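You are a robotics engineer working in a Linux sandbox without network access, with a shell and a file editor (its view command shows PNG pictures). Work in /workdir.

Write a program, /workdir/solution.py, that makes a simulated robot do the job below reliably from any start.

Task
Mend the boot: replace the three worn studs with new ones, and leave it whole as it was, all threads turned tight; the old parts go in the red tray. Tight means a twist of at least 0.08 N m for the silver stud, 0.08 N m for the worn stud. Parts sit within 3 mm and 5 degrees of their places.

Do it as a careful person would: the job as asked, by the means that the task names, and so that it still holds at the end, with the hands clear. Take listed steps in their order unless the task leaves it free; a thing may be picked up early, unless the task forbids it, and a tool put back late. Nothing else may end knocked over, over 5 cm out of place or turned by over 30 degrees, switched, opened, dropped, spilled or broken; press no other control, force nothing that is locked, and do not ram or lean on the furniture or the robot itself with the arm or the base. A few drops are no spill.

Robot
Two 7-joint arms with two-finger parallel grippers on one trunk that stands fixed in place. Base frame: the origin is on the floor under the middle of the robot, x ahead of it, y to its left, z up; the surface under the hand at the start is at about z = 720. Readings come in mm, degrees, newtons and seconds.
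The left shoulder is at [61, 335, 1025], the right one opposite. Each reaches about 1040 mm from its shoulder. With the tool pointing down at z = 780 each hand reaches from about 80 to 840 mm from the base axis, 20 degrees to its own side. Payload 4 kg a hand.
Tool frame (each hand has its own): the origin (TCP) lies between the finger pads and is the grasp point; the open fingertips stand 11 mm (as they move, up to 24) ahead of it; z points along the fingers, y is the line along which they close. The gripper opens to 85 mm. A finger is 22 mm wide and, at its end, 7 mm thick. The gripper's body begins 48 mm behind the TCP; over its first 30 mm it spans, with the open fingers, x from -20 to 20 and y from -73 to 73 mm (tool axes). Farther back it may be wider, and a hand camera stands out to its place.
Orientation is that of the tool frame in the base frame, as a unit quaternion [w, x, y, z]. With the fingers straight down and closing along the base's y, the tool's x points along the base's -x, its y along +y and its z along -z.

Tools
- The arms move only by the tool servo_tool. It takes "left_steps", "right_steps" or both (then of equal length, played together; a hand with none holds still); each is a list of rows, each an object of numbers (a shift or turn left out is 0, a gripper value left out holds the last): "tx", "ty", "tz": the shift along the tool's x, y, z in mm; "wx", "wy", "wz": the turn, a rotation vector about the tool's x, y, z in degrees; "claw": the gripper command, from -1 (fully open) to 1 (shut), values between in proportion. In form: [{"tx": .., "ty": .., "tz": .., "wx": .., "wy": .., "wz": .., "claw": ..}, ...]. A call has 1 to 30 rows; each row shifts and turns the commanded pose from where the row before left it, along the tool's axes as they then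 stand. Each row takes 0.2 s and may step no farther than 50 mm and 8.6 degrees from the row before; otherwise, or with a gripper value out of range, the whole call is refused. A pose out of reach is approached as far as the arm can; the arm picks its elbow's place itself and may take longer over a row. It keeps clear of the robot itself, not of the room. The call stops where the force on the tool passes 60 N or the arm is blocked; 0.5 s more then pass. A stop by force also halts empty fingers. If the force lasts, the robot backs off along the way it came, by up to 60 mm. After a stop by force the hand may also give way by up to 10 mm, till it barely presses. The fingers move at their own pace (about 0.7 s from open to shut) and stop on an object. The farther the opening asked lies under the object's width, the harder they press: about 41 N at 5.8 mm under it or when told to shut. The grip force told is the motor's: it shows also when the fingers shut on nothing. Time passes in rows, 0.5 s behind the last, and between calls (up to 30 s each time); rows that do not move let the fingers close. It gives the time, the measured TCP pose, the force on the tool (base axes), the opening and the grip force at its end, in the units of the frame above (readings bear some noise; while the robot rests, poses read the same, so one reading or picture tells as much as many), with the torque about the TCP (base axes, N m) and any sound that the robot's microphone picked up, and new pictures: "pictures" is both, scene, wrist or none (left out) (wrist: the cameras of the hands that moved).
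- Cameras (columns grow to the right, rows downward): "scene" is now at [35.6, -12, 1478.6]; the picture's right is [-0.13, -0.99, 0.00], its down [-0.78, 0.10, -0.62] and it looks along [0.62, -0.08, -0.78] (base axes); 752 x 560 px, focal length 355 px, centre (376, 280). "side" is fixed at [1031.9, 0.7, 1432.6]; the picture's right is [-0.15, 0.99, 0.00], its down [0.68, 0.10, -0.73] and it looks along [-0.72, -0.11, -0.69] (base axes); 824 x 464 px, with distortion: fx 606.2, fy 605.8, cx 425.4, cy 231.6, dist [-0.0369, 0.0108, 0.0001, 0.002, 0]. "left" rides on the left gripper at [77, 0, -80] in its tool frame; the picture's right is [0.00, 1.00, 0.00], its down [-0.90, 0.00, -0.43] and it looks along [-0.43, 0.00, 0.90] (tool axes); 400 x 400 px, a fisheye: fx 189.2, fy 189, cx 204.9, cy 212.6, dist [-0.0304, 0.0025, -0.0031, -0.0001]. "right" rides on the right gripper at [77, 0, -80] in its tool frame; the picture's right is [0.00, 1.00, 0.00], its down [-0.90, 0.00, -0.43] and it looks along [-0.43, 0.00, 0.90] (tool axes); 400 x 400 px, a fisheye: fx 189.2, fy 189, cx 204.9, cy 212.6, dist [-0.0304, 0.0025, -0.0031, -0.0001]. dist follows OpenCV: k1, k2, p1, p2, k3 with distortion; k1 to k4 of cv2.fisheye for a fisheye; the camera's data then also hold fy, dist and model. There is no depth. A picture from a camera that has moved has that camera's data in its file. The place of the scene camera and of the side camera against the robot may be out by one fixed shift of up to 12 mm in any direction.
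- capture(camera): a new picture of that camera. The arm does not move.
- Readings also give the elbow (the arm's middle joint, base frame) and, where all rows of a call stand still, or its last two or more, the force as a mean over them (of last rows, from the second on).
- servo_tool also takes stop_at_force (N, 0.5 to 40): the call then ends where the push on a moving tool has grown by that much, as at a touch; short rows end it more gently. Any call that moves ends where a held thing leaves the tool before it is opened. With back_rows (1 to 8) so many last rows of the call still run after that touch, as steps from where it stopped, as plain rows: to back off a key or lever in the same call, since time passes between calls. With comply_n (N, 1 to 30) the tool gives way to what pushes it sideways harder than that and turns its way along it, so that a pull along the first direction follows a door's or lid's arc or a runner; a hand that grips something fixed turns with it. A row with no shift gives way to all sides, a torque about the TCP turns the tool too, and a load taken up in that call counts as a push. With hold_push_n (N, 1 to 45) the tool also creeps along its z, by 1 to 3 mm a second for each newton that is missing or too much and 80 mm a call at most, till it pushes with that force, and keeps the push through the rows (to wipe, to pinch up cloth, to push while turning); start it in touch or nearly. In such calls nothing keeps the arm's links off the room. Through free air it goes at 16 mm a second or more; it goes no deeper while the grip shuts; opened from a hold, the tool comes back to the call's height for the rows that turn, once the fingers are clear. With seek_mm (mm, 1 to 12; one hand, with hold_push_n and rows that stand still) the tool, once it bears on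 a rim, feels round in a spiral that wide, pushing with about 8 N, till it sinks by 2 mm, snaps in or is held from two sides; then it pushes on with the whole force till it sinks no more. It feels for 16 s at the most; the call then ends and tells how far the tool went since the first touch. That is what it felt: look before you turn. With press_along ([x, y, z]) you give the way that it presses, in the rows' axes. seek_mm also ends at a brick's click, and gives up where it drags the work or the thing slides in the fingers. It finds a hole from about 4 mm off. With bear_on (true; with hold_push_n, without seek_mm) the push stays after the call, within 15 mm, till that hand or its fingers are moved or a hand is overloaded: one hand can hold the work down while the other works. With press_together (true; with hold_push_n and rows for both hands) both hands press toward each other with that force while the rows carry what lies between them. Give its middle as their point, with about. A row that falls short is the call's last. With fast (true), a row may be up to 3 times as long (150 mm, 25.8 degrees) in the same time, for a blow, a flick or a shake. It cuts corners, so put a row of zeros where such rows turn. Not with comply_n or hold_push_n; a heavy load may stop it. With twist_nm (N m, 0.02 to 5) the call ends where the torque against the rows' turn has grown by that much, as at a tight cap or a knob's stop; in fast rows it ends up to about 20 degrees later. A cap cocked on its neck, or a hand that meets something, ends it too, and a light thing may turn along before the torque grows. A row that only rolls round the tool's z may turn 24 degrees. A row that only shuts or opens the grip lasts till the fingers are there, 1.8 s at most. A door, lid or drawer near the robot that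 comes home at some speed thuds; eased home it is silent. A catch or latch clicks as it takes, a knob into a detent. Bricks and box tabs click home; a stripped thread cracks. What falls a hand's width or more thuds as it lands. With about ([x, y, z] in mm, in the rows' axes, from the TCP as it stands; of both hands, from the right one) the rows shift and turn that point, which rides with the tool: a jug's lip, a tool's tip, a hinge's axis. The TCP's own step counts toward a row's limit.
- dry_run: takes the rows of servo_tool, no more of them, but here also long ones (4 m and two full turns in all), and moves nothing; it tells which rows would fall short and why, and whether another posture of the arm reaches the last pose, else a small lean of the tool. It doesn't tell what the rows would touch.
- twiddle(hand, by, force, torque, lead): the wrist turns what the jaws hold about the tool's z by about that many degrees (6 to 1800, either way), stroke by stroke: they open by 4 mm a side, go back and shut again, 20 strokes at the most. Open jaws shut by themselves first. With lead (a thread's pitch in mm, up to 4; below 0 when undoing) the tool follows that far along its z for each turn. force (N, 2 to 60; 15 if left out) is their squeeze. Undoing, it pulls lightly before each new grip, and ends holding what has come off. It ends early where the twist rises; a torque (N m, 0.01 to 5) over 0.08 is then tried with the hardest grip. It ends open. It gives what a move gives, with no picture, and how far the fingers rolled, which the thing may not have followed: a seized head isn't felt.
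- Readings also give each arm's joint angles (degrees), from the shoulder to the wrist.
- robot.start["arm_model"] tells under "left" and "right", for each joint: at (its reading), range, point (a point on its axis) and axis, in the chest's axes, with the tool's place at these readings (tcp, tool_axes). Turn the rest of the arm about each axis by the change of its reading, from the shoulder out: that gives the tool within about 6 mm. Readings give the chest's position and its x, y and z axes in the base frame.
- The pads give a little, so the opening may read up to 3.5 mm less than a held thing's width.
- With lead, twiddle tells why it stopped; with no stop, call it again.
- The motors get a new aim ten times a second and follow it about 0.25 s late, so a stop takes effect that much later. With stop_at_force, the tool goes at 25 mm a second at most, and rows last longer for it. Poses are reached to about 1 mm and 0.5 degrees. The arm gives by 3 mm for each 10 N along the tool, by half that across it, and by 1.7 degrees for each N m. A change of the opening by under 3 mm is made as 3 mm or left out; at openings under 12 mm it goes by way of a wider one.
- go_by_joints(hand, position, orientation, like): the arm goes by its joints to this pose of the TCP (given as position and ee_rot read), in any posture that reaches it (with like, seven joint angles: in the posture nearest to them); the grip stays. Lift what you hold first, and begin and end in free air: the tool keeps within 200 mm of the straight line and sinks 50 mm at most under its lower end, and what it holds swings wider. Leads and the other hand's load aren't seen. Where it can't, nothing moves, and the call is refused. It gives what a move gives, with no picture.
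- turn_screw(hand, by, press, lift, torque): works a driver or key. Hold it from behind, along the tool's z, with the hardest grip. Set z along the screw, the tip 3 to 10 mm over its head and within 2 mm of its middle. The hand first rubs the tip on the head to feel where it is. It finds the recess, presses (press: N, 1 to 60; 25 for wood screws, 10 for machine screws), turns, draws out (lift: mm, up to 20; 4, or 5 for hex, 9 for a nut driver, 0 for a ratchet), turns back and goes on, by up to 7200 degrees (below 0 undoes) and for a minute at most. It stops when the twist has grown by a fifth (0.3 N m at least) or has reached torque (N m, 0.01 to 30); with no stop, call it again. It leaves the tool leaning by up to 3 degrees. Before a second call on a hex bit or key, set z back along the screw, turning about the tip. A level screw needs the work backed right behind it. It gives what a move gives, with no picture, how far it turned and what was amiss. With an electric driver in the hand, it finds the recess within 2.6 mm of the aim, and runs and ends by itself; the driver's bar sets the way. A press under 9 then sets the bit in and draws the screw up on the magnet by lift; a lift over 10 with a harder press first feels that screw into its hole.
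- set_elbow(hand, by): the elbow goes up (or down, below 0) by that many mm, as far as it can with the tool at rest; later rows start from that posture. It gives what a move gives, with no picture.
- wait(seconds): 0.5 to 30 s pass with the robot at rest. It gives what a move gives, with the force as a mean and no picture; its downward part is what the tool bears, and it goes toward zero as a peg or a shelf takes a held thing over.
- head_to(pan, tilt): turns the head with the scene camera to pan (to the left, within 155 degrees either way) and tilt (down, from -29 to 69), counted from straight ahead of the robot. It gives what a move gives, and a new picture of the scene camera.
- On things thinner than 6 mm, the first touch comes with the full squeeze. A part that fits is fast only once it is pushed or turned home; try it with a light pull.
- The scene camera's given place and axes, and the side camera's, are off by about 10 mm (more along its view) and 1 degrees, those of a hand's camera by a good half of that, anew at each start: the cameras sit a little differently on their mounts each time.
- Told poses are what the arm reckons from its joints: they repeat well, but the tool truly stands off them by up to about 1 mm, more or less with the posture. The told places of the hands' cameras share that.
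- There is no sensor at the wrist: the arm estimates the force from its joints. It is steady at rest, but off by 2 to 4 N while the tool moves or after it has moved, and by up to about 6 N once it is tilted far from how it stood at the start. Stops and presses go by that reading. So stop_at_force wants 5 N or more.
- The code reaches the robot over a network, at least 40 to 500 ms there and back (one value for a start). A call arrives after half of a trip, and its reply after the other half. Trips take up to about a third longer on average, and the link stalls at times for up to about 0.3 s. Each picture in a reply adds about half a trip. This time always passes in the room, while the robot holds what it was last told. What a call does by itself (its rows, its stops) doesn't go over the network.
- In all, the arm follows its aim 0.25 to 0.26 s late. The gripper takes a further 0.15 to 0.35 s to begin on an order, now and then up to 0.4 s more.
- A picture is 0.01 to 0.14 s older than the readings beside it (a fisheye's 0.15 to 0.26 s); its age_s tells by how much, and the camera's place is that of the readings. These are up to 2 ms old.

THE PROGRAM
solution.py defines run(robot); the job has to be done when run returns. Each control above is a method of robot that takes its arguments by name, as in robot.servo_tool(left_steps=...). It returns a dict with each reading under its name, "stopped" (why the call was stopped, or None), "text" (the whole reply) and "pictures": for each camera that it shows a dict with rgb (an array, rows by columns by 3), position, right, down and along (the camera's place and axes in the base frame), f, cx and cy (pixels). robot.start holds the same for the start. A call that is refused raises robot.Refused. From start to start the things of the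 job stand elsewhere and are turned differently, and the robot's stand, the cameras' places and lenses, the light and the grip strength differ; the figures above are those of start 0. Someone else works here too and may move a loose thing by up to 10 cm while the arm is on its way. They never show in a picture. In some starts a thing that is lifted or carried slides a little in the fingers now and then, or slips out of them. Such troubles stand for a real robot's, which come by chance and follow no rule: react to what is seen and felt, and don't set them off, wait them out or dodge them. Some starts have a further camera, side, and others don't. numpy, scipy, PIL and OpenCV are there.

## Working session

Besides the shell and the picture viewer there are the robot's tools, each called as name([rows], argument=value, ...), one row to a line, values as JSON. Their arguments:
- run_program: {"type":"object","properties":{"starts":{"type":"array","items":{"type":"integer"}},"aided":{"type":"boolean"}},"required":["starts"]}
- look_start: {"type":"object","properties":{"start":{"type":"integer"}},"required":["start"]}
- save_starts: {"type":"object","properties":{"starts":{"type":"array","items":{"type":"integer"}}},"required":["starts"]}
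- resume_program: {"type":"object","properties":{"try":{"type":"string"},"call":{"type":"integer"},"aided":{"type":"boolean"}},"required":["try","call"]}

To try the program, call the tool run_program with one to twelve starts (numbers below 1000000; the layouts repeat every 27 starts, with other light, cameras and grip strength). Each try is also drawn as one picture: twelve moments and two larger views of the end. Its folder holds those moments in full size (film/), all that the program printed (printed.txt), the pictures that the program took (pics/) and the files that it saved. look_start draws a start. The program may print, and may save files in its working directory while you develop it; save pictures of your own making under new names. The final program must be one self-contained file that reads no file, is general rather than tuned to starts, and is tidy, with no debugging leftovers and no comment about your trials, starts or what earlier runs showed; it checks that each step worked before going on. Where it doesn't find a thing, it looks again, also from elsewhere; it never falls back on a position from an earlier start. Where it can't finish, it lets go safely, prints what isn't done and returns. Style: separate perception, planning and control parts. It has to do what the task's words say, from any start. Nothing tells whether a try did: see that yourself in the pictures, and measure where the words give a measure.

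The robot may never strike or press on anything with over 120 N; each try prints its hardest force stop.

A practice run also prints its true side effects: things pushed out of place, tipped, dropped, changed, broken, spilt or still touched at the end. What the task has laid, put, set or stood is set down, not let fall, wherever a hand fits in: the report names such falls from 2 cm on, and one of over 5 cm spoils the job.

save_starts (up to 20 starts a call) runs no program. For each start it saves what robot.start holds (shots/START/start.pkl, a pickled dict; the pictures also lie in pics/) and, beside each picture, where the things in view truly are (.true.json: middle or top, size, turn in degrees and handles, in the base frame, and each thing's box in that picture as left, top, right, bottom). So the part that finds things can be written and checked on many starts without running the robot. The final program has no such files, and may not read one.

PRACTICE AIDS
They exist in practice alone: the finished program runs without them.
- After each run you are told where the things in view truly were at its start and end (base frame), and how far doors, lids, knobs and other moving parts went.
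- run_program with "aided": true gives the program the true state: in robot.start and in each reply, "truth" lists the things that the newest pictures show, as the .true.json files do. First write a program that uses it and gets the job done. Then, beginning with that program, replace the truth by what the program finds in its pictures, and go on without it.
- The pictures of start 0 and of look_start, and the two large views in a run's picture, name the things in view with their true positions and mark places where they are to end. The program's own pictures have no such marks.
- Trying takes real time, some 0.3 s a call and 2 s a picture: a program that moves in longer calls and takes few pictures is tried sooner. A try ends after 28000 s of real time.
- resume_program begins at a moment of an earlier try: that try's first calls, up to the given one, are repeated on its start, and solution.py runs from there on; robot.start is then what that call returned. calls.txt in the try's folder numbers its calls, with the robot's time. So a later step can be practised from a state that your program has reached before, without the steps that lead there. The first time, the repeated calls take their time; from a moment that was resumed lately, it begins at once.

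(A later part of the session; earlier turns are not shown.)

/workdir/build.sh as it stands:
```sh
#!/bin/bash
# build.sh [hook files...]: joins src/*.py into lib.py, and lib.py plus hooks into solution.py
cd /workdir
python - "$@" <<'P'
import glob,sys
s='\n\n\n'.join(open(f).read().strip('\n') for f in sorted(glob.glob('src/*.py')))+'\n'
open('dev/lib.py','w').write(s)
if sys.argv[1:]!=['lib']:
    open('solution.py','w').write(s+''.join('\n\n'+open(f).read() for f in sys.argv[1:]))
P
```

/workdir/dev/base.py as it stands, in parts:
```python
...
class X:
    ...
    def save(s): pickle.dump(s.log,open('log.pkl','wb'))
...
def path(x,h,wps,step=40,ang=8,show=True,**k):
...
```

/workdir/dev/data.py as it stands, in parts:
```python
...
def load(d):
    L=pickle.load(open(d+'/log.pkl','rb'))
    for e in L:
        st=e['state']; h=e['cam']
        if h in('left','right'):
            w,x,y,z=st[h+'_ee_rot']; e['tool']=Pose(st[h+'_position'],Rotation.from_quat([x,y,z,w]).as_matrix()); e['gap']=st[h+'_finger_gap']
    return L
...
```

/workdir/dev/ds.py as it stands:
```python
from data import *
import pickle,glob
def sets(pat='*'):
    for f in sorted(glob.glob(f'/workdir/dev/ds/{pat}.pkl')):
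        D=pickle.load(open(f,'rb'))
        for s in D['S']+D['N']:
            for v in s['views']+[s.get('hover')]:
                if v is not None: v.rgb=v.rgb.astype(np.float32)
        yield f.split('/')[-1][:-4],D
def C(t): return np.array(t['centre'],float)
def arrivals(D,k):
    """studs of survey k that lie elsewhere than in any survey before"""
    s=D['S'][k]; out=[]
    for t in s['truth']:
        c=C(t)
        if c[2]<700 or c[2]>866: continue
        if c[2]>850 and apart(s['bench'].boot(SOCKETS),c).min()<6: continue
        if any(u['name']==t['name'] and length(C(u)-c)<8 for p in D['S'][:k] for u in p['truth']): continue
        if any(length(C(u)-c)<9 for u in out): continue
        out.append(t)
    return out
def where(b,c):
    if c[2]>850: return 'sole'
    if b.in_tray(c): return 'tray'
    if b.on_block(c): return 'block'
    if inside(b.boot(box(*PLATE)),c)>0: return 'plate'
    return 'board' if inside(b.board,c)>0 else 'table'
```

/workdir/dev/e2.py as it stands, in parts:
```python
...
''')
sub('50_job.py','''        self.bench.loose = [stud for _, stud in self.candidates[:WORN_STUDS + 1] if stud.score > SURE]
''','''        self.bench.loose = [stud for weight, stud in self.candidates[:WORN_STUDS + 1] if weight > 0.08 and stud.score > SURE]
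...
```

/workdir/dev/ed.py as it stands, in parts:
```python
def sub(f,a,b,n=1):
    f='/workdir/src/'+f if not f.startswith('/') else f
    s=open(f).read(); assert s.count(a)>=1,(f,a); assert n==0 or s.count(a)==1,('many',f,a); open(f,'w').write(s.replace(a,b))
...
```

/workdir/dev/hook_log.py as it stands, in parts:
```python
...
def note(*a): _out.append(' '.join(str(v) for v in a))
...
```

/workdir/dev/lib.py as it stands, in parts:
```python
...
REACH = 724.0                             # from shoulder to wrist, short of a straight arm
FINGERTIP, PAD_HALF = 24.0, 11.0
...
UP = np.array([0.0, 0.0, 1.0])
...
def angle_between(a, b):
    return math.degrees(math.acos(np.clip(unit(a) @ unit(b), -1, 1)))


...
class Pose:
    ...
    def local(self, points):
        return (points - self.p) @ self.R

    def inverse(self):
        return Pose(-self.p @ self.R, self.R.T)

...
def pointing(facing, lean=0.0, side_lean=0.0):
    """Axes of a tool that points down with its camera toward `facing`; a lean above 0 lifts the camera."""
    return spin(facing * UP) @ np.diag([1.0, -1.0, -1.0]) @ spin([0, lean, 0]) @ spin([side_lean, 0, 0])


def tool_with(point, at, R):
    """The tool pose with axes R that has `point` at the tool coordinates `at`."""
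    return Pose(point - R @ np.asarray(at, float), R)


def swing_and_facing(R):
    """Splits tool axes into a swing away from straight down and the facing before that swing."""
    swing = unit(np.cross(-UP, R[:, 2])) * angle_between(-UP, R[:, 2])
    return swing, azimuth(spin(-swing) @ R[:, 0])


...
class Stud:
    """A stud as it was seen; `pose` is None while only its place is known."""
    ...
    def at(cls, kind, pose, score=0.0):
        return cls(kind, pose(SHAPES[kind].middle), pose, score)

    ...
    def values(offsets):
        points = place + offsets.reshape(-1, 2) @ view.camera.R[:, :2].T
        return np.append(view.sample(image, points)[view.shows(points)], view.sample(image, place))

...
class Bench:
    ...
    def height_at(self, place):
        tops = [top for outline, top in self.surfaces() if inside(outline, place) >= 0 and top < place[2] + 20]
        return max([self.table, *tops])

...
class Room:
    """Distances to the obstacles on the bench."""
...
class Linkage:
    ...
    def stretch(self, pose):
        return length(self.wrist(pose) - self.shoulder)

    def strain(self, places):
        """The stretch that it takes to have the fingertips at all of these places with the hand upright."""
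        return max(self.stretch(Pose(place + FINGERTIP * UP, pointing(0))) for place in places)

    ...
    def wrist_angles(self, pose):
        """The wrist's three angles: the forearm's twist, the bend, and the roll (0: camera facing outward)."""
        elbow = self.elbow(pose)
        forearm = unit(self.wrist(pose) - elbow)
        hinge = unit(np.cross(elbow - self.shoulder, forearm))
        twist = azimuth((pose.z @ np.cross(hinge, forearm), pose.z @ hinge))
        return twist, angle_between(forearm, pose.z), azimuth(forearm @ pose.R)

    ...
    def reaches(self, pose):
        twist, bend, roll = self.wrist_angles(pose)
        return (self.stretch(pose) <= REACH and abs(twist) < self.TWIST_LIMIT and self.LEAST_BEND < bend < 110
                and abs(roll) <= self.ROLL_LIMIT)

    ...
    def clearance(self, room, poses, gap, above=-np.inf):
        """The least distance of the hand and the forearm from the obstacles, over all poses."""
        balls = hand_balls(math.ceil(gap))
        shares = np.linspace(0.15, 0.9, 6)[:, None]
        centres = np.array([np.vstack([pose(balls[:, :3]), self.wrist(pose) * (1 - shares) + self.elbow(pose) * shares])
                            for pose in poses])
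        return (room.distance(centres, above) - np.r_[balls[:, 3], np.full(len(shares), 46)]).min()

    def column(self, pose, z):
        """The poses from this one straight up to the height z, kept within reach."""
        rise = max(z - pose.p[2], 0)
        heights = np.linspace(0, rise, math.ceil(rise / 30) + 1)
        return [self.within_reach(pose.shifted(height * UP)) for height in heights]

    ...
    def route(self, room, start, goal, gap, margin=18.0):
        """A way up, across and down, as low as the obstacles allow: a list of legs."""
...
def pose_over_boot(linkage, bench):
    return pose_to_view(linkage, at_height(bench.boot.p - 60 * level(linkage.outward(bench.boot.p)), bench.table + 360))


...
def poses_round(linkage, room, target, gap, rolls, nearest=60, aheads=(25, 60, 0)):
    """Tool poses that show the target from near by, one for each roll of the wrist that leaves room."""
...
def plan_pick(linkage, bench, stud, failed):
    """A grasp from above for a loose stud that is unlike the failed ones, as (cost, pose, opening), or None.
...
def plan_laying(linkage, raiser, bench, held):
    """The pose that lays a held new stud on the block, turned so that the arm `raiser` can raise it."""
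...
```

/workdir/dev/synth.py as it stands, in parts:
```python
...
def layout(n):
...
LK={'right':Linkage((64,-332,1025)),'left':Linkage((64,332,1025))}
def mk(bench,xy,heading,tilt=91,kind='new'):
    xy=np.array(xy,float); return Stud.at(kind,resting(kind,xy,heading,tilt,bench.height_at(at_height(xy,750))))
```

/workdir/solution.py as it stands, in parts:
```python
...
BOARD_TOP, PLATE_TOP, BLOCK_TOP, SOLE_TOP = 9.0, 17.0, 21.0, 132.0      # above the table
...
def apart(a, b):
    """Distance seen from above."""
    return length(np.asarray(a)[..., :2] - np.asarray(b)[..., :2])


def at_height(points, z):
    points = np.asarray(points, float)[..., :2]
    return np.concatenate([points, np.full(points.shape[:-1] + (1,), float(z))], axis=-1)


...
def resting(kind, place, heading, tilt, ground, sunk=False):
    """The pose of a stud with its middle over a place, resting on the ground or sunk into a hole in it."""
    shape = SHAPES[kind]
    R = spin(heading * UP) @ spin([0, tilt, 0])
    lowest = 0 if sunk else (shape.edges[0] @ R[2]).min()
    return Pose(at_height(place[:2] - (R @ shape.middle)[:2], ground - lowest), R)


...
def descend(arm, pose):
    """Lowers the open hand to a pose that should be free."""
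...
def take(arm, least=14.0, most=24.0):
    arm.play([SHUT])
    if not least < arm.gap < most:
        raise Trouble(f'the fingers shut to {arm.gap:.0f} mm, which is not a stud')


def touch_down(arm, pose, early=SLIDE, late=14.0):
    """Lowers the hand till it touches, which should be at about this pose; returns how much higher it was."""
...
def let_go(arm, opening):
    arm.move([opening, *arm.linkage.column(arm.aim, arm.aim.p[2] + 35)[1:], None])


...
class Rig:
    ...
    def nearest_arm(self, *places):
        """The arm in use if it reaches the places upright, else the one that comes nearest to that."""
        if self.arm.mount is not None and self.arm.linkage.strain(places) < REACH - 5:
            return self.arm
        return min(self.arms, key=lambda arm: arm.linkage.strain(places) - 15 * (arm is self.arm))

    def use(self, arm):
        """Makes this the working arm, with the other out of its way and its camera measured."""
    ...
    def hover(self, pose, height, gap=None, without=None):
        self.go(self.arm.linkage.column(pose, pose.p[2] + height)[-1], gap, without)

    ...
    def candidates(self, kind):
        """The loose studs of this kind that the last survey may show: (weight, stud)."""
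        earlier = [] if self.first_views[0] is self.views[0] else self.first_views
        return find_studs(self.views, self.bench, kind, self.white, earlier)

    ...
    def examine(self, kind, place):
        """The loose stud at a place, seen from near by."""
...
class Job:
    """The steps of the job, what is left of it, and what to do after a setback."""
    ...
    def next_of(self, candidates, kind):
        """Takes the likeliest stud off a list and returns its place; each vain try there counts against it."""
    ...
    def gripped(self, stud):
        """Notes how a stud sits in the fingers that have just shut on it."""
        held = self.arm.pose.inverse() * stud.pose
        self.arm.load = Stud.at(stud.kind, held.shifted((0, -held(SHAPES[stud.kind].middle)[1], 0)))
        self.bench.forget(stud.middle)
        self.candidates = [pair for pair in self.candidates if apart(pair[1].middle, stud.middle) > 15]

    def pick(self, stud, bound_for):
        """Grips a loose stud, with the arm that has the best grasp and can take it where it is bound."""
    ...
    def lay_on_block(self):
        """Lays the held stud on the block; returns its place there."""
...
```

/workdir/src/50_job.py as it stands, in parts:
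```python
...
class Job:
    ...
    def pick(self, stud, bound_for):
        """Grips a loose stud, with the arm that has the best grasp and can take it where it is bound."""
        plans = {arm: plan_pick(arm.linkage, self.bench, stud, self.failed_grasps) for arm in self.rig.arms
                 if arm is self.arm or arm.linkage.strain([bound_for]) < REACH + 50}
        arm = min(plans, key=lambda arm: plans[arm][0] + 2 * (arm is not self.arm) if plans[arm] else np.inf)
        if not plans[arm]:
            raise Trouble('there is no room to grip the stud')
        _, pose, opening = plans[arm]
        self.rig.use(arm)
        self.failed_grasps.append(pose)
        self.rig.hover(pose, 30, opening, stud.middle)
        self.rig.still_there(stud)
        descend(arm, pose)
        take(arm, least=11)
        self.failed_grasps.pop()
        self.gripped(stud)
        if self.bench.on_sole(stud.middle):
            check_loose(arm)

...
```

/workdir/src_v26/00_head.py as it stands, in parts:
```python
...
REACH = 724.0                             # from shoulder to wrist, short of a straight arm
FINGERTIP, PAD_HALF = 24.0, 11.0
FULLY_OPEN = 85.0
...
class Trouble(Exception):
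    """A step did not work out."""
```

```bash
cd /workdir && cat dev/hook_drop.py dev/mk_land.py dev/t_land.py | head -150; python3 - <<'E'
import pickle
s=pickle.load(open('/workdir/shots/0/start.pkl','rb'))
m=s['arm_model']['right']; print(m['range'], m['at'])
E
```

```text
# ---- dev only: lets a stud fall on purpose, to try the recovery; ends after the first socket
import random
class _Over(BaseException): pass
_plan = {}
_tr2 = Arm.travel
def _trav2(s, room, goal, gap=None):
    if not _plan:
        r = random.Random(str(SPY.start['right_position'])); k = r.random()
        _plan.update(kind='worn' if k < 0.6 else 'new', share=r.choice([0.05, 0.25, 0.4, 0.6, 0.8]) if k < 0.6 else r.choice([0.6, 0.8, 0.9, 1.0]), done=False)
    if s.load and not _plan['done'] and s.load.kind == _plan['kind'] and (s.load.kind == 'worn' or SPY.tag == 'examine' and goal.p[2] > 880):
        _plan['done'] = True
        poses = [p for leg in s.linkage.route(room, s.aim, goal, s.gap) for p in leg]
        d = np.cumsum([length(a.p - b.p) + 1e-3 for a, b in zip([s.aim] + poses, poses)])
        n = int(np.searchsorted(d, _plan['share'] * d[-1] - 1e-6)) + 1
        s.play(poses[:n] + [None]); at = s.pose.p.round()
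        s.play([30, None, None]); s.play([SHUT])
        note('## dropped', _plan, at); print('dropped', _plan['kind'], at)
        raise Trouble('the stud slipped out of the fingers')
    _tr2(s, room, goal, gap)
Arm.travel = _trav2
_ch = Job.chores
def _chores(s):
    if _plan.get('done') and not s.strays and (_plan['kind'] == 'worn' or 'done' in s.sockets.values()): raise _Over
    return _ch(s)
Job.chores = _chores
_w = Job.work
def _work(s):
    try: _w(s)
    except _Over: s.take_stock(); s.rig.park(s.arm)
Job.work = _work
from ds import *
out=[]
for name,D in sets('02*'):
    S=D['S']
    for k in range(1,len(S)):
        b=S[k]['bench']
        for t in arrivals(D,k):
            c=C(t)
            if b.on_block(c) or (b.in_tray(c) and t['name']=='worn stud'): continue
            out.append((name,k,b,t,[u for u in S[k]['truth'] if length(C(u)-c)>9 and C(u)[2]<800]))
pickle.dump(out,open('land.pkl','wb')); print(len(out))
from ds import *
from synth import LK
import sys,time
A=pickle.load(open('land.pkl','rb')); part=int(sys.argv[1])
for name,k,b,t,others in A[part::2]:
    c=C(t); kind='worn' if t['name']=='worn stud' else 'new'
    loc=b.boot.local(c)
    if len(sys.argv)<3 and (abs(loc[1])>110 or abs(loc[0])>200) and 400<c[0]<800: continue
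    b.loose=[Stud('new',C(u)) for u in others]
    stud=Stud.at(kind,resting(kind,c,t['yaw'],t['tilt'],b.height_at(c)))
    t0=time.time(); r={s:plan_pick(LK[s],b,stud,[]) for s in LK}
    print(name[2:3],name[9:],k,kind,where(b,c),c[:2].astype(int),loc[:2].astype(int),{s[0]:p and (round(float(p[0]),1),round(angle_between(p[1].z,-UP))) for s,p in r.items()},round(time.time()-t0),flush=True)
[[-175.0, 175.0], [-126.0, 126.0], [-175.0, 175.0], [2.0, 145.0], [-175.0, 175.0], [-117.0, 117.0], [-175.0, 175.0]] [-15.65, 18.03, -52.46, 85.58, 14.27, 83.52, 142.99]
```

```bash
cd /workdir && for d in runs/02[2-8]_*; do n=$(grep -c "slipped" $d/printed.txt); if [ $n -gt 0 ]; then echo -n "${d#runs/}:$n "; fi; done; echo; ls runs | sed 's/_start.*//' | sort | uniq -c | tr '\n' ' '; grep -h Setback runs/02[5-8]_*/printed.txt | sort | uniq -c | sort -rn
```

```text
022_start107:1 022_start111:1 023_start112:1 023_start113:1 023_start114:2 023_start115:1 023_start116:1 023_start117:1 023_start118:2 023_start119:1 023_start120:1 023_start121:1 023_start122:1 023_start123:1 025_start125:1 025_start126:1 025_start134:1 026_start139:1 026_start140:1 027_start146:1 027_start149:1 027_start152:2 027_start156:2 027_start159:2 028_start161:3 028_start163:2 028_start165:1 028_start167:2 028_start169:2 028_start170:1 028_start171:1 
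      2 013      10 014       3 015       9 016       1 017       1 018      10 019      12 020      12 021      12 022      12 023      10 024      12 025      12 026      12 027      12 028      25 Setback: the stud slipped out of the fingers.
     23 Setback: the new stud is not where it was seen.
      5 Setback: there is no room to grip the stud in the block.
      4 Setback: a stud has left its socket.
      3 Setback: there is no room to grip the stud.
      3 Setback: the fingers shut to 0 mm, which is not a stud.
      1 Setback: the stud is no longer where it was.
```

```bash
cd /workdir/dev && python3 mk_land.py 2>&1 | tail -3; python3 - <<'E'
from ds import *
A=pickle.load(open('land.pkl','rb'))
for name,k,b,t,others in A:
    c=C(t); loc=b.boot.local(c)
    print(name[2:3],name[9:],k,t['name'][:4],where(b,c),loc[:2].astype(int),end=' | ')
E
```

```text
139
0 11 1 worn board [ 35 -63] | 0 12 1 worn board [-109 -208] | 0 13 1 worn board [ 30 -84] | 0 13 5 silv table [ 106 -348] | 0 14 1 silv board [246 -39] | 0 17 2 silv tray [-121 -144] | 0 19 1 worn table [-129 -308] | 0 22 1 worn board [ 67 -88] | 0 22 5 silv board [   6 -183] | 0 23 1 worn board [   0 -214] | 0 23 3 silv tray [ -62 -177] | 0 8 1 worn board [ -59 -136] | 0 9 1 silv board [ 55 -84] | 1 24 2 worn board [ -2 -70] | 1 25 1 worn board [-101 -211] | 1 25 2 worn table [ -72 -246] | 1 25 3 worn table [ -27 -285] | 1 25 4 worn board [ 36 -61] | 1 25 5 worn table [ -84 -262] | 1 25 6 worn table [ -19 -257] | 1 26 1 worn board [ -52 -158] | 1 26 2 worn sole [16 -3] | 1 26 3 silv board [-231  -82] | 1 26 4 silv board [ 61 -73] | 1 26 6 silv table [ 243 -303] | 1 26 7 silv sole [36 -4] | 1 28 1 worn board [-107 -209] | 1 28 2 worn board [-92 -81] | 1 28 3 worn board [  1 -88] | 1 28 4 worn board [38 63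] | 1 28 5 worn board [ -85 -169] | 1 28 6 worn board [ -63 -174] | 1 28 7 worn board [ -35 -157] | 1 28 9 silv board [-132  -93] | 1 28 10 silv board [198 -82] | 1 28 11 silv board [250 108] | 1 28 12 silv board [ 37 -63] | 1 31 1 worn table [ 106 -365] | 1 31 2 worn sole [ 36 -15] | 1 31 3 worn table [   8 -273] | 1 31 8 silv board [ 98 -70] | 1 31 9 silv sole [-116    3] | 1 32 1 worn sole [-78 -13] | 1 32 2 silv board [   6 -169] | 1 32 2 worn table [ 161 -287] | 1 32 3 worn table [-118 -228] | 1 32 4 worn board [-111 -207] | 1 32 5 worn sole [11 -9] | 1 32 6 worn board [  59 -123] | 1 32 8 silv board [ 81 -69] | 1 37 2 worn table [-142 -263] | 1 37 3 worn table [ 118 -373] | 1 37 4 worn table [ -33 -287] | 1 37 5 worn sole [59 25] | 1 37 6 silv board [214 -89] | 1 37 7 silv board [223 -67] | 1 37 8 silv board [  47 -109] | 1 37 9 silv plate [ 98 -22] | 1 37 12 silv board [ -31 -101] | 1 45 1 worn board [-74 -65] | 1 45 2 worn plate [-82 -43] | 1 45 4 silv board [ 58 -96] | 1 57 1 worn board [  7 -77] | 1 57 2 worn board [ 54 -71] | 1 57 5 silv table [ 233 -346] | 1 57 7 silv tray [ -60 -131] | 1 61 1 worn table [-173 -228] | 1 61 2 worn sole [-27 -20] | 1 61 3 worn table [-136 -393] | 1 61 4 worn table [ -76 -229] | 1 61 5 worn board [ -84 -175] | 1 61 6 worn board [  20 -188] | 1 61 8 silv board [-81 -89] | 1 61 10 silv plate [-87 -39] | 1 83 1 worn board [-96 -60] | 1 83 2 worn board [  -5 -189] | 1 83 3 worn board [ -27 -212] | 1 83 4 worn board [  -4 -112] | 1 83 7 silv table [ 268 -175] | 1 96 1 worn board [  26 -211] | 1 96 2 worn board [ -32 -177] | 1 96 4 silv board [-22 -96] | 1 96 5 silv board [166 -76] | 4 0 1 silv sole [74 19] | 4 0 2 silv sole [-65  15] | 4 0 3 silv sole [-14 -21] | 4 0 4 silv sole [78  9] | 4 0 5 silv sole [-81  -8] | 4 10 1 silv sole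 [71 22] | 4 10 2 silv sole [-19  -4] | 4 10 3 silv sole [100  -8] | 4 10 4 silv sole [-75  20] | 4 10 5 silv sole [-93  -8] | 4 11 1 silv sole [  0 -14] | 4 11 2 silv sole [48 12] | 4 11 3 silv table [ 27 284] | 4 11 4 silv sole [-40 -16] | 4 11 5 silv sole [-62  -3] | 4 11 6 silv sole [-91  11] | 4 12 1 silv table [-35 306] | 4 12 2 silv sole [ 9 12] | 4 12 3 silv sole [-21  -1] | 4 12 4 silv sole [16  8] | 4 12 5 silv sole [ 14 -26] | 4 12 6 silv sole [-48  -4] | 4 13 1 silv sole [-57 -25] | 4 13 2 silv sole [39 -5] | 4 13 3 silv sole [ 69 -16] | 4 13 4 silv sole [30  2] | 4 13 5 silv sole [-26   8] | 4 13 5 silv sole [83 -9] | 4 3 1 silv sole [-50  13] | 4 3 2 silv sole [-32 -19] | 4 3 3 silv sole [-82   4] | 4 3 4 silv sole [-46 -15] | 4 3 5 silv sole [-1  6] | 4 4 1 silv sole [-77  -4] | 4 4 2 silv sole [-27   1] | 4 4 3 silv sole [-54 -11] | 4 4 4 silv sole [-69 -27] | 4 4 5 silv sole [-54   0] | 4 7 1 silv board [-12 -80] | 4 7 2 silv sole [81  8] | 4 7 3 silv sole [ 52 -40] | 4 7 4 silv sole [15  4] | 4 7 5 silv sole [-26  13] | 4 7 6 silv sole [-47 -12] | 4 8 1 silv sole [-55  -5] | 4 8 2 silv sole [-15   0] | 4 8 3 silv sole [-11 -14] | 4 8 4 silv sole [-78  16] | 4 8 5 silv table [-54 187] | 4 8 6 silv sole [118 -20] | 4 9 1 silv sole [-17 -31] | 4 9 2 silv sole [88  5] | 4 9 3 silv sole [127   7] | 4 9 4 silv sole [-57 -26] | 4 9 5 silv board [ -69 -103] | 4 9 6 silv sole [-13 -21] | 
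```

```bash
cd /workdir/dev && cat > t169b.py <<'E'
from synth import *
bench,S=layout(7); bench.loose=[]
print(bench.boot.p,bench.boot.yaw,bench.block.p)
place=bench.boot((87,-62)); st=mk(bench,place[:2],bench.boot.yaw+10)
lk=LK['right']; room=Room(bench,st.middle); g=bench.height_at(st.middle)
for lean in (-40,-30,-20,30,40,50,60,70):
    row=[]
    for f in (range(135,226,15) if lean<0 else range(-45,46,15)):
        R=pointing(f,lean); along=-5.5 if lean>0 else 5.5
        dip=PAD_HALF*abs(R[2,0])+along*R[2,0]; sink=min((8.5-dip-1.5)/-R[2,2],10)
        p=tool_with(st.middle,(along,0,FINGERTIP-sink),R)
        tw,b,r=lk.wrist_angles(p)
        row.append(f'f{f} {"ok" if lk.reaches(p) else "NO"} r{r:.0f} b{b:.0f} c{lk.clearance(room,[p],31,g+1):.0f}/{lk.clearance(room,lk.column(p,room.top+50),31,g+1):.0f}')
    print(lean,f's{sink:.0f}',' | '.join(row))
E
python3 t169b.py
```

```text
[ 715. -115.  852.] -90.0 [ 564.5 -265.   741. ]
-40 s5 f135 ok r50 b44 c0/0 | f150 ok r42 b34 c0/0 | f165 ok r27 b28 c0/0 | f180 NO r11 b26 c0/0 | f195 NO r-2 b26 c0/0 | f210 NO r-16 b26 c0/0 | f225 ok r-33 b29 c0/0
-30 s5 f135 ok r69 b39 c0/0 | f150 ok r71 b28 c0/0 | f165 NO r69 b18 c0/0 | f180 NO r55 b9 c0/0 | f195 NO r-17 b5 c0/0 | f210 NO r-63 b12 c0/0 | f225 NO r-71 b21 c0/0
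-20 s5 f135 ok r90 b39 c-1/-1 | f150 ok r104 b31 c0/0 | f165 NO r122 b23 c0/0 | f180 NO r149 b17 c0/0 | f195 NO r-173 b15 c0/0 | f210 NO r-138 b19 c0/0 | f225 ok r-115 b25 c0/0
30 s5 f-45 ok r-111 b39 c-7/-7 | f-30 ok r-109 b28 c-11/-11 | f-15 NO r-111 b18 c-12/-21 | f0 NO r-125 b9 c-12/-16 | f15 NO r163 b5 c-11/-13 | f30 NO r117 b12 c-7/-12 | f45 NO r109 b21 c-3/-9
40 s5 f-45 ok r-130 b44 c0/0 | f-30 ok r-138 b34 c0/0 | f-15 ok r-153 b28 c0/0 | f0 NO r-169 b26 c0/-19 | f15 NO r178 b26 c0/-17 | f30 NO r164 b26 c0/-22 | f45 ok r147 b29 c0/0
50 s4 f-45 ok r-144 b52 c0/0 | f-30 ok r-156 b44 c0/0 | f-15 NO r-170 b43 c0/0 | f0 NO r-178 b47 c0/-15 | f15 NO r180 b48 c0/-20 | f30 NO r176 b45 c0/0 | f45 NO r166 b43 c0/0
60 s4 f-45 ok r-153 b61 c0/0 | f-30 NO r-167 b56 c0/0 | f-15 NO r-179 b60 c0/0 | f0 NO r177 b67 c0/-13 | f15 NO r-179 b70 c1/-20 | f30 NO r-177 b64 c0/0 | f45 NO r176 b58 c0/0
70 s5 f-45 ok r-159 b71 c0/0 | f-30 NO r-174 b68 c0/0 | f-15 NO r175 b74 c0/0 | f0 NO r173 b85 c0/-11 | f15 NO r-178 b89 c0/-23 | f30 NO r-172 b81 c0/0 | f45 NO r-178 b71 c0/0
```

```bash
cd /workdir && python3 - <<'E'
from PIL import Image
import glob
W=Image.new('RGB',(1600,800))
import json
for i,n in enumerate((203,199,201,193)):
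    f=glob.glob(f'runs/028_start169/pics/{n:03d}_*.png')[0]
    W.paste(Image.open(f).convert('RGB'),(i*400,0))
for i,s in enumerate((0,7)):
    fs=glob.glob(f'shots/{s}/**/*side.png',recursive=True)
    if fs: W.paste(Image.open(fs[0]).convert('RGB').resize((710,400)),(i*800,400))
W.save('m1.png')
E
```

```text
(no output)
```

View /workdir/m1.png

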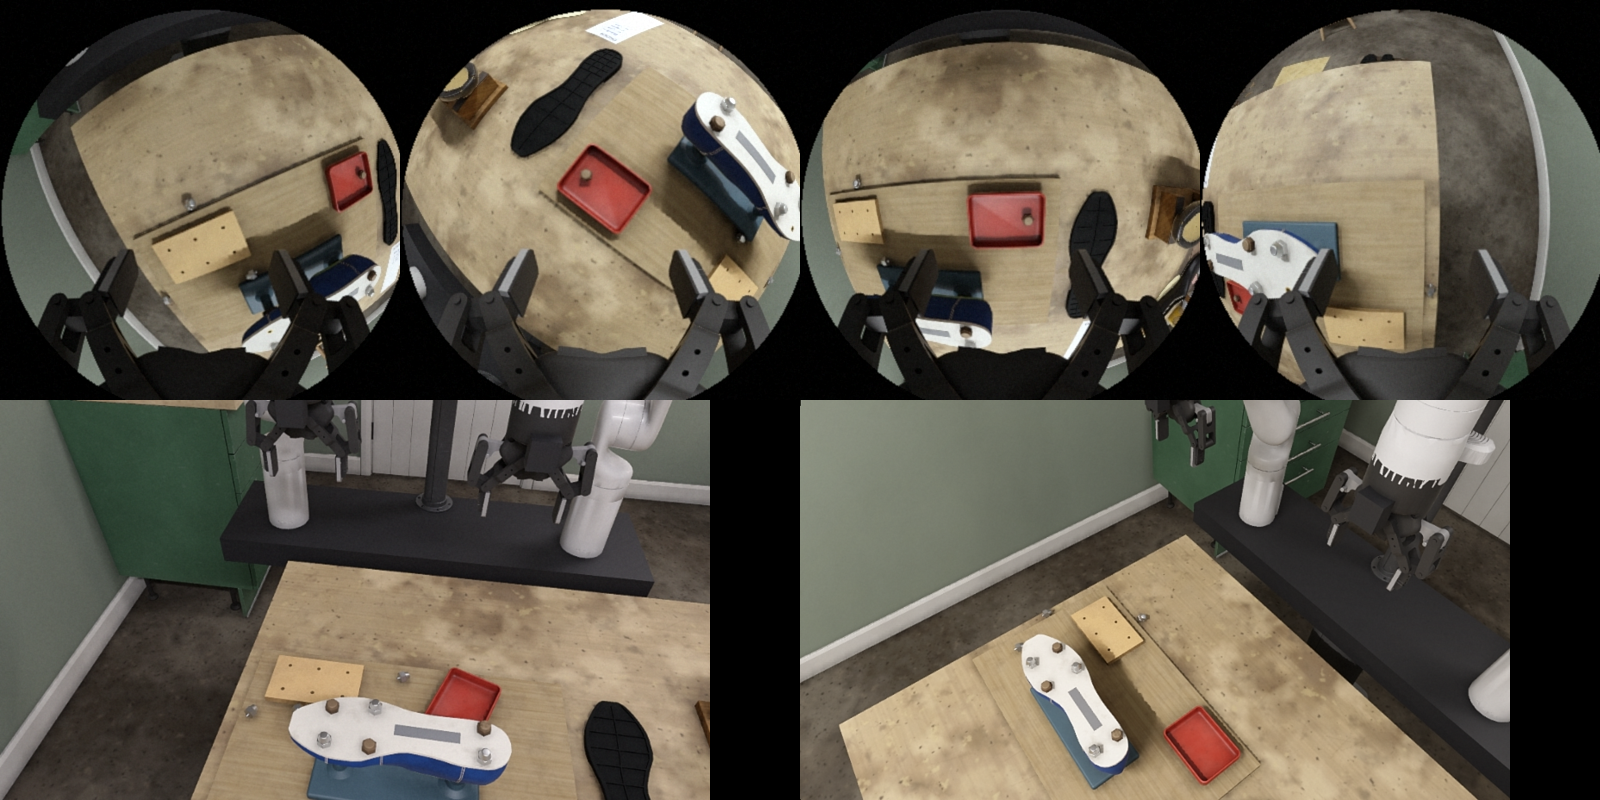

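```bash
cd /workdir/dev && cat > t_foot.py <<'E'
from synth import *
import time,sys
from multiprocessing import Pool
def distinct():
    seen={}
    for n in range(27):
        b,_=layout(n); seen.setdefault((*b.boot.p[:2].round(),round(b.boot.yaw)),[]).append(n)
    return seen
def one(a):
    n,x,y,h=a
    bench,S=layout(n); bench.loose=[]
    place=bench.boot((x,y)); place[2]=740
    st=mk(bench,place[:2],bench.boot.yaw+h)
    out=[]
    for k,lk in LK.items():
        s=lk.strain([bench.block.p])
        if s>REACH+200: continue
        b=plan_pick(lk,bench,st,[])
        if b:
            c,p,o=b; sw,f=swing_and_facing(p.R)
            out.append(f'{k[0]}({s-REACH:.0f}) c{c:.0f}')
        else: out.append(f'{k[0]}({s-REACH:.0f}) X')
    return f'{n} {x} {y} h{h}: '+' '.join(out)
if __name__=='__main__':
    D=distinct(); print(D)
    jobs=[(v[0],x,y,30) for v in D.values() for x,y in ((95,-63),(40,-63),(-20,-63),(-90,-63))]
    with Pool(2) as p:
        for r in p.imap(one,jobs): print(r,end=' | ',flush=True)
E
time python3 t_foot.py
```

```text
{(np.float64(665.0), np.float64(-15.0), -90): [0, 1, 2, 5, 8, 10, 11, 12, 13, 14, 16, 17, 20, 23], (np.float64(585.0), np.float64(-435.0), 90): [3, 6, 9, 18, 24], (np.float64(665.0), np.float64(35.0), -90): [4, 25, 26], (np.float64(715.0), np.float64(-115.0), -90): [7], (np.float64(743.0), np.float64(-269.0), -135): [15], (np.float64(665.0), np.float64(-115.0), -90): [19, 21], (np.float64(665.0), np.float64(-215.0), -90): [22]}
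0 95 -63 h30: r(-241) X l(-51) c12 | 0 40 -63 h30: r(-241) c17 l(-51) c14 | 0 -20 -63 h30: r(-241) c12 l(-51) c12 | 0 -90 -63 h30: r(-241) c13 l(-51) c13 | 3 95 -63 h30: r(-49) c12 l(189) X | 3 40 -63 h30: r(-49) c14 l(189) X | 3 -20 -63 h30: r(-49) c12 l(189) X | 3 -90 -63 h30: r(-49) c12 l(189) X | 4 95 -63 h30: r(-222) X l(-87) c12 | 4 40 -63 h30: r(-222) c14 l(-87) c14 | 4 -20 -63 h30: r(-222) c11 l(-87) c13 | 4 -90 -63 h30: r(-222) c11 l(-87) c15 | 7 95 -63 h30: r(-217) X l(57) c14 | 7 40 -63 h30: r(-217) X l(57) c14 | 7 -20 -63 h30: r(-217) c13 l(57) c11 | 7 -90 -63 h30: r(-217) c12 l(57) c11 | 15 95 -63 h30: r(-251) c12 l(38) c13 | 15 40 -63 h30: r(-251) c14 l(38) X | 15 -20 -63 h30: r(-251) c11 l(38) c12 | 15 -90 -63 h30: r(-251) c11 l(38) c13 | 19 95 -63 h30: r(-266) X l(26) c12 | 19 40 -63 h30: r(-266) X l(26) c14 | 19 -20 -63 h30: r(-266) c13 l(26) c11 | 19 -90 -63 h30: r(-266) c12 l(26) c12 | 22 95 -63 h30: r(-270) c17 l(107) X | 22 40 -63 h30: r(-270) X l(107) c16 | 22 -20 -63 h30: r(-270) X l(107) c11 | 22 -90 -63 h30: r(-270) c14 l(107) c11 | 
real	3m39.704s
user	6m55.614s
sys	0m1.152s
```

```bash
cd /workdir && cp -r src src_v28 && cat > /tmp/e.py <<'E'
import sys; sys.path.insert(0,'/workdir/dev')
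from ed import sub
sub('50_job.py','''        plans = {arm: plan_pick(arm.linkage, self.bench, stud, self.failed_grasps) for arm in self.rig.arms
                 if arm is self.arm or arm.linkage.strain([bound_for]) < REACH + 50}
        arm = min(plans, key=lambda arm: plans[arm][0] + 2 * (arm is not self.arm) if plans[arm] else np.inf)
        if not plans[arm]:
            raise Trouble('there is no room to grip the stud')
        _, pose, opening = plans[arm]
''','''        plans = []
        for arm in self.rig.arms:
            short_by = max(arm.linkage.strain([bound_for]) - REACH, 0) * (arm is not self.arm)
            plan = short_by < LEANING_REACH and plan_pick(arm.linkage, self.bench, stud, self.failed_grasps)
            if plan:
                plans.append((plan[0] + 2 * (arm is not self.arm) + max(short_by - 50, 0) / 4, arm, *plan[1:]))
        if not plans:
            raise Trouble('there is no room to grip the stud')
        _, arm, pose, opening = min(plans, key=lambda plan: plan[0])
''')
sub('00_head.py','''FINGERTIP, PAD_HALF''','''LEANING_REACH = 130.0                     # how much farther a leaning hand can set a thing down
FINGERTIP, PAD_HALF''')
E
python3 /tmp/e.py && ./build.sh lib && cd dev && cat > t_left.py <<'E'
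from synth import *
for n in (7,22,19,15):
    bench,S=layout(n); bench.loose=[]
    lk=LK['left']
    print(n,'views of block',[round(angle_between(p.z,-UP)) for p in poses_round(lk,Room(bench,bench.block.p),bench.block.p,36,(-120,-40,40,120),nearest=85)], 'over boot',round(lk.stretch(pose_over_boot(lk,bench))))
    for x,h in ((95,10),(40,60),(-20,100)):
        st=mk(bench,bench.boot((x,-63))[:2],bench.boot.yaw+h)
        b=plan_pick(lk,bench,st,[])
        if not b: print('  X',x,h); continue
        held=b[1].inverse()*st.pose
        try:
            p=plan_laying(lk,LK['right'],bench,held); lay=Stud.at('new',p*held)
            lk.route(Room(bench),b[1],lk.column(p,p.p[2]+25)[-1],20)
            print('  ',x,h,'lean',round(angle_between(p.z,-UP)),'tilt',round(lay.tilt),'at',bench.block.local(lay.middle).round())
        except Trouble as t: print('  ',x,h,t)
    if bench.tray:
        st=mk(bench,bench.boot((40,-63))[:2],bench.boot.yaw+30,kind='worn'); print('   tray strain',round(lk.strain([bench.tray.p])-REACH))
E
python3 t_left.py; cat hook_log.py hook_trace.py | head -90; grep -n "" ../runs/028_start169/calls.txt | sed -n '734,750p' | cut -c1-160
```

```text
7 views of block [12, 8, 8, 12] over boot 608
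   95 10 lean 8 tilt 84 at [-25.  -0.  10.]
   40 60 lean 8 tilt 116 at [-25.   0.  10.]
   -20 100 lean 30 tilt 91 at [-25.   0.   9.]
   tray strain -150
22 views of block [20, 14, 14, 20] over boot 630
  X 95 10
  X 40 60
   -20 100 lean 30 tilt 91 at [-25.  -0.   9.]
   tray strain -47
19 views of block [8, 2, 2, 8] over boot 571
   95 10 lean 2 tilt 89 at [-25.   0.  10.]
   40 60 lean 21 tilt 90 at [-25.   0.   9.]
   -20 100 lean 30 tilt 91 at [25. -0.  9.]
   tray strain -193
15 views of block [10, 4, 4, 10] over boot 718
   95 10 lean 6 tilt 96 at [-25.   0.  10.]
  X 40 60
   -20 100 lean 31 tilt 90 at [25. -0.  8.]
   tray strain 52
# ---- dev only: logging wrapper
import pickle, traceback, time
import builtins
_out = []
def note(*a): _out.append(' '.join(str(v) for v in a))
class Spy:
    def __init__(s, robot):
        s._r = robot; s.start = robot.start; s.Refused = robot.Refused; s.log = []; s.tag = ''; s.last = dict(robot.start); s.verbose = True
    def __getattr__(s, name):
        f = getattr(s._r, name)
        def call(**k):
            o = f(**k)
            s.last.update({a: b for a, b in o.items() if a not in ('pictures', 'truth', 'text')})
            for cam, pic in (o.get('pictures') or {}).items():
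                s.log.append(dict(tag=s.tag, cam=cam, pic=pic, truth=o.get('truth'), state={a: b for a, b in s.last.items() if a.startswith(('left', 'right', 'time'))}))
            if s.verbose and name != 'capture':
                h = k.get('hand') or ('left' if 'left_steps' in k else 'right')
                note('  .', name[:5], h[0], len(k.get(h + '_steps', [])), {a: b for a, b in k.items() if 'steps' not in a and a != 'hand'} or '', 't', o.get('time_s'), o.get(h + '_position'), 'F', o.get(h + '_ft_force'), 'Mz', (o.get(h + '_moment') or [0] * 3)[2], 'g', o.get(h + '_finger_gap'), 'J', [round(v) for v in o.get(h + '_joint angles', [])], (o['stopped'] or '')[:110], o.get('sound') or '')
            return o
        return call
    def save(s): pickle.dump(s.log, open('log.pkl', 'wb')); open('trace.txt', 'w').write('\n'.join(_out) + '\n')
def _traced(owner, name, show=None):
    f = getattr(owner, name) if owner else globals()[name]
    def g(*a, **k):
        if owner in (Job, Rig): note('>>', name, *[x for x in a[1:] if isinstance(x, (int, str))]); SPY.tag = name
        elif owner is None and not show: note(' >', name)
        try: r = f(*a, **k)
        except Trouble as t: note('!!', name, t); raise
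        except Exception: note('!!', name, 'EXC', traceback.format_exc()[-700:]); raise
        if show: note('  =', name, show(r, *a))
        return r
    if owner: setattr(owner, name, g)
    else: globals()[name] = g
def _st(s, *a): return s and f'{s.kind} {s.middle.round(1)} h{wrap(s.heading):.0f} t{s.tilt:.0f} s{s.score:.2f}'
def _po(p): return f'{p.p.round(1)} f{swing_and_facing(p.R)[1]:.0f} lean{angle_between(p.z, -UP):.0f}'
for n in 'take_stock pick lay_on_block raise_stud stand_new_stud put_in_tray count_strays clear_stray reach_stud remove_worn bring_new resume_new advance begin review recover end'.split(): _traced(Job, n)
for n in 'find_bench measure_camera feel_block survey still_there look_in_tray check_tray inspect_socket'.split(): _traced(Rig, n)
_traced(Rig, 'examine', _st)
for n in ('stand_in_hole', 'unscrew', 'start_thread', 'descend'): _traced(None, n)
_traced(None, 'tighten', lambda r, *a: r); _traced(None, 'seated', lambda r, *a: r); _traced(None, 'touch_down', lambda r, *a: round(r, 1))
_traced(StudFit, 'follow', _st); _traced(None, 'plan_turning', lambda r, *a: (r.lean, round(r.low), round(r.high)))
_traced(None, 'fit_loose_stud', _st); _traced(None, 'fit_seated_stud', _st)
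_traced(None, 'find_studs', lambda r, *a: [f'{w:.2f} ' + (_st(s) if s.pose else str(s.middle.round())) for w, s in r[:5]]); _traced(None, 'plan_pick', lambda r, *a: r and (round(r[0], 1), _po(r[1]), round(r[2]))); _traced(None, 'plan_laying', lambda r, *a: _po(r))
_traced(None, 'plan_drop', lambda r, *a: _po(r[0])); _traced(None, 'plan_standing', lambda r, *a: _po(r[0])); _traced(None, 'find_tray', lambda r, *a: r and (r.p.round(1), round(r.yaw)))
_traced(None, 'tray_contents', lambda r, *a: r and np.round(r).tolist()); _traced(None, 'empty_socket', lambda r, v, p: r is not None and (r.round(1), (r - p).round(1)))
_traced(None, 'fit_block', lambda r, *a: (r[0].p.round(1), round(r[0].yaw, 1), r[1].round(1))); _traced(None, 'search_boot', lambda r, *a: (round(r[0], 2), r[1] and r[1].p.round(1)))
_traced(None, 'brownness', lambda r, *a: r.round(2))
_traced(None, 'comes_free', lambda r, *a: r)
def _inhand(arm, why):
    if not arm.holding or 'truth' not in SPY.start: return
    tag = SPY.tag; SPY.tag = 'held ' + why
    o = arm.robot.capture(camera=arm.side); SPY.tag = tag
    S = [t for t in o.get('truth') or [] if t['name'] in ('silver stud', 'worn stud')]
    t = min(S, key=lambda t: length(np.array(t['centre']) - arm.pose.p), default=None)
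    note('  = held', why, t and (arm.pose.local(np.array(t['centre'])).round(1), t['tilt']), 'thought', arm.load and (arm.load.middle.round(1), round(angle_between(arm.pose.R @ arm.load.pose.z, UP))))
_g = Job.gripped
def _gr(s, stud): _g(s, stud); _inhand(s.arm, 'grip')
Job.gripped = _gr
_tr = Arm.travel
def _trav(s, *a, **k): _tr(s, *a, **k); _inhand(s, 'travel')
Arm.travel = _trav
_run = run
def run(robot):
    global SPY
    SPY = Spy(robot)
    try: _run(SPY)
    except Exception: t = traceback.format_exc(); note(t); print(t[-500:])
    finally: SPY.save()
734:734 1702.1 s capture
735:735 1718.1 s servo_tool
736:736 1718.3 s capture
737:737 1723.4 s servo_tool
738:738 1723.5 s capture
739:739 1726.2 s servo_tool
740:740 1726.3 s capture
741:741 1746.7 s servo_tool
742:742 1747.7 s servo_tool
743:743 1755.2 s go_by_joints
744:744 1759.2 s servo_tool
745:745 1759.3 s capture
746:746 1761.7 s servo_tool
747:747 1761.8 s capture
748:748 1764.0 s servo_tool
749:749 1764.1 s capture
750:750 1766.2 s servo_tool
```

```bash
cd /workdir && cat > dev/hook_foot.py <<'E'
# ---- dev only: lays a new stud at the foot of the boot's stand, then sees whether it is fetched and stood in the block
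import random
class _Over(BaseException): pass
_b = Job.begin
_state = {}
def _begin(s):
    _b(s)
    if SPY.start['time_s'] > 100:
        s.sockets = {0: 'open', 3: 'done', 4: 'done'}; s.note(0, 'open'); return
    if _state: return
    rig, bench = s.rig, s.bench
    r = random.Random(str(SPY.start['right_position']))
    place = s.next_of(s.candidates, 'new'); rig.use(rig.nearest_arm(place, bench.block.p))
    s.pick(rig.examine('new', place), bench.block.p)
    stud = rig.examine('new', s.lay_on_block())
    for _ in range(12):
        at = at_height(bench.boot((r.uniform(-40, 105), -65)), 737)
        virtual = Stud.at('new', resting('new', at, r.uniform(0, 360), 91, bench.table + BOARD_TOP))
        if not plan_pick(rig.arms[0].linkage, bench, virtual, []):
            plan = plan_pick(rig.arms[1].linkage, bench, virtual, [])
            if plan: break
    arm = rig.arms[1]; rig.use(arm)
    _, pose, opening = plan_pick(arm.linkage, bench, stud, [])
    rig.hover(pose, 30, opening, stud.middle); descend(arm, pose); take(arm, least=11); s.gripped(stud)
    goal = tool_with(at - 2 * (bench.boot.R[:, 1]), arm.load.middle, plan[1].R)
    rig.hover(goal, 25); touch_down(arm, goal); let_go(arm, arm.gap + 6)
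    _state['at'] = at; print('laid at', bench.boot.local(at).round())
    s.tried = []; s.standing = None; rig.arm = rig.arms[0]
    _b(s)
    s.candidates.sort(key=lambda pair: apart(pair[1].middle, at)); print('found', [(round(w, 2), round(apart(x.middle, at))) for w, x in s.candidates[:3]])
Job.begin = _begin
_n = Job.next_of
def _next(s, candidates, kind):
    if _state and not s.standing:
        near = [p for p in candidates if apart(p[1].middle, _state['at']) < 40]
        if near and len(s.tried) < 4: return _n(s, near, kind)
    return _n(s, candidates, kind)
Job.next_of = _next
_s = Job.stand_new_stud
def _stand(s):
    _s(s)
    if _state: raise _Over
Job.stand_new_stud = _stand
_w = Job.work
def _work(s):
    try: _w(s)
    except _Over: s.sockets = {0: 'done'}
Job.work = _work
E
./build.sh dev/hook_log.py dev/hook_trace.py dev/hook_foot.py; tail -5 solution.py
```

```text
_w = Job.work
def _work(s):
    try: _w(s)
    except _Over: s.sockets = {0: 'done'}
Job.work = _work
```

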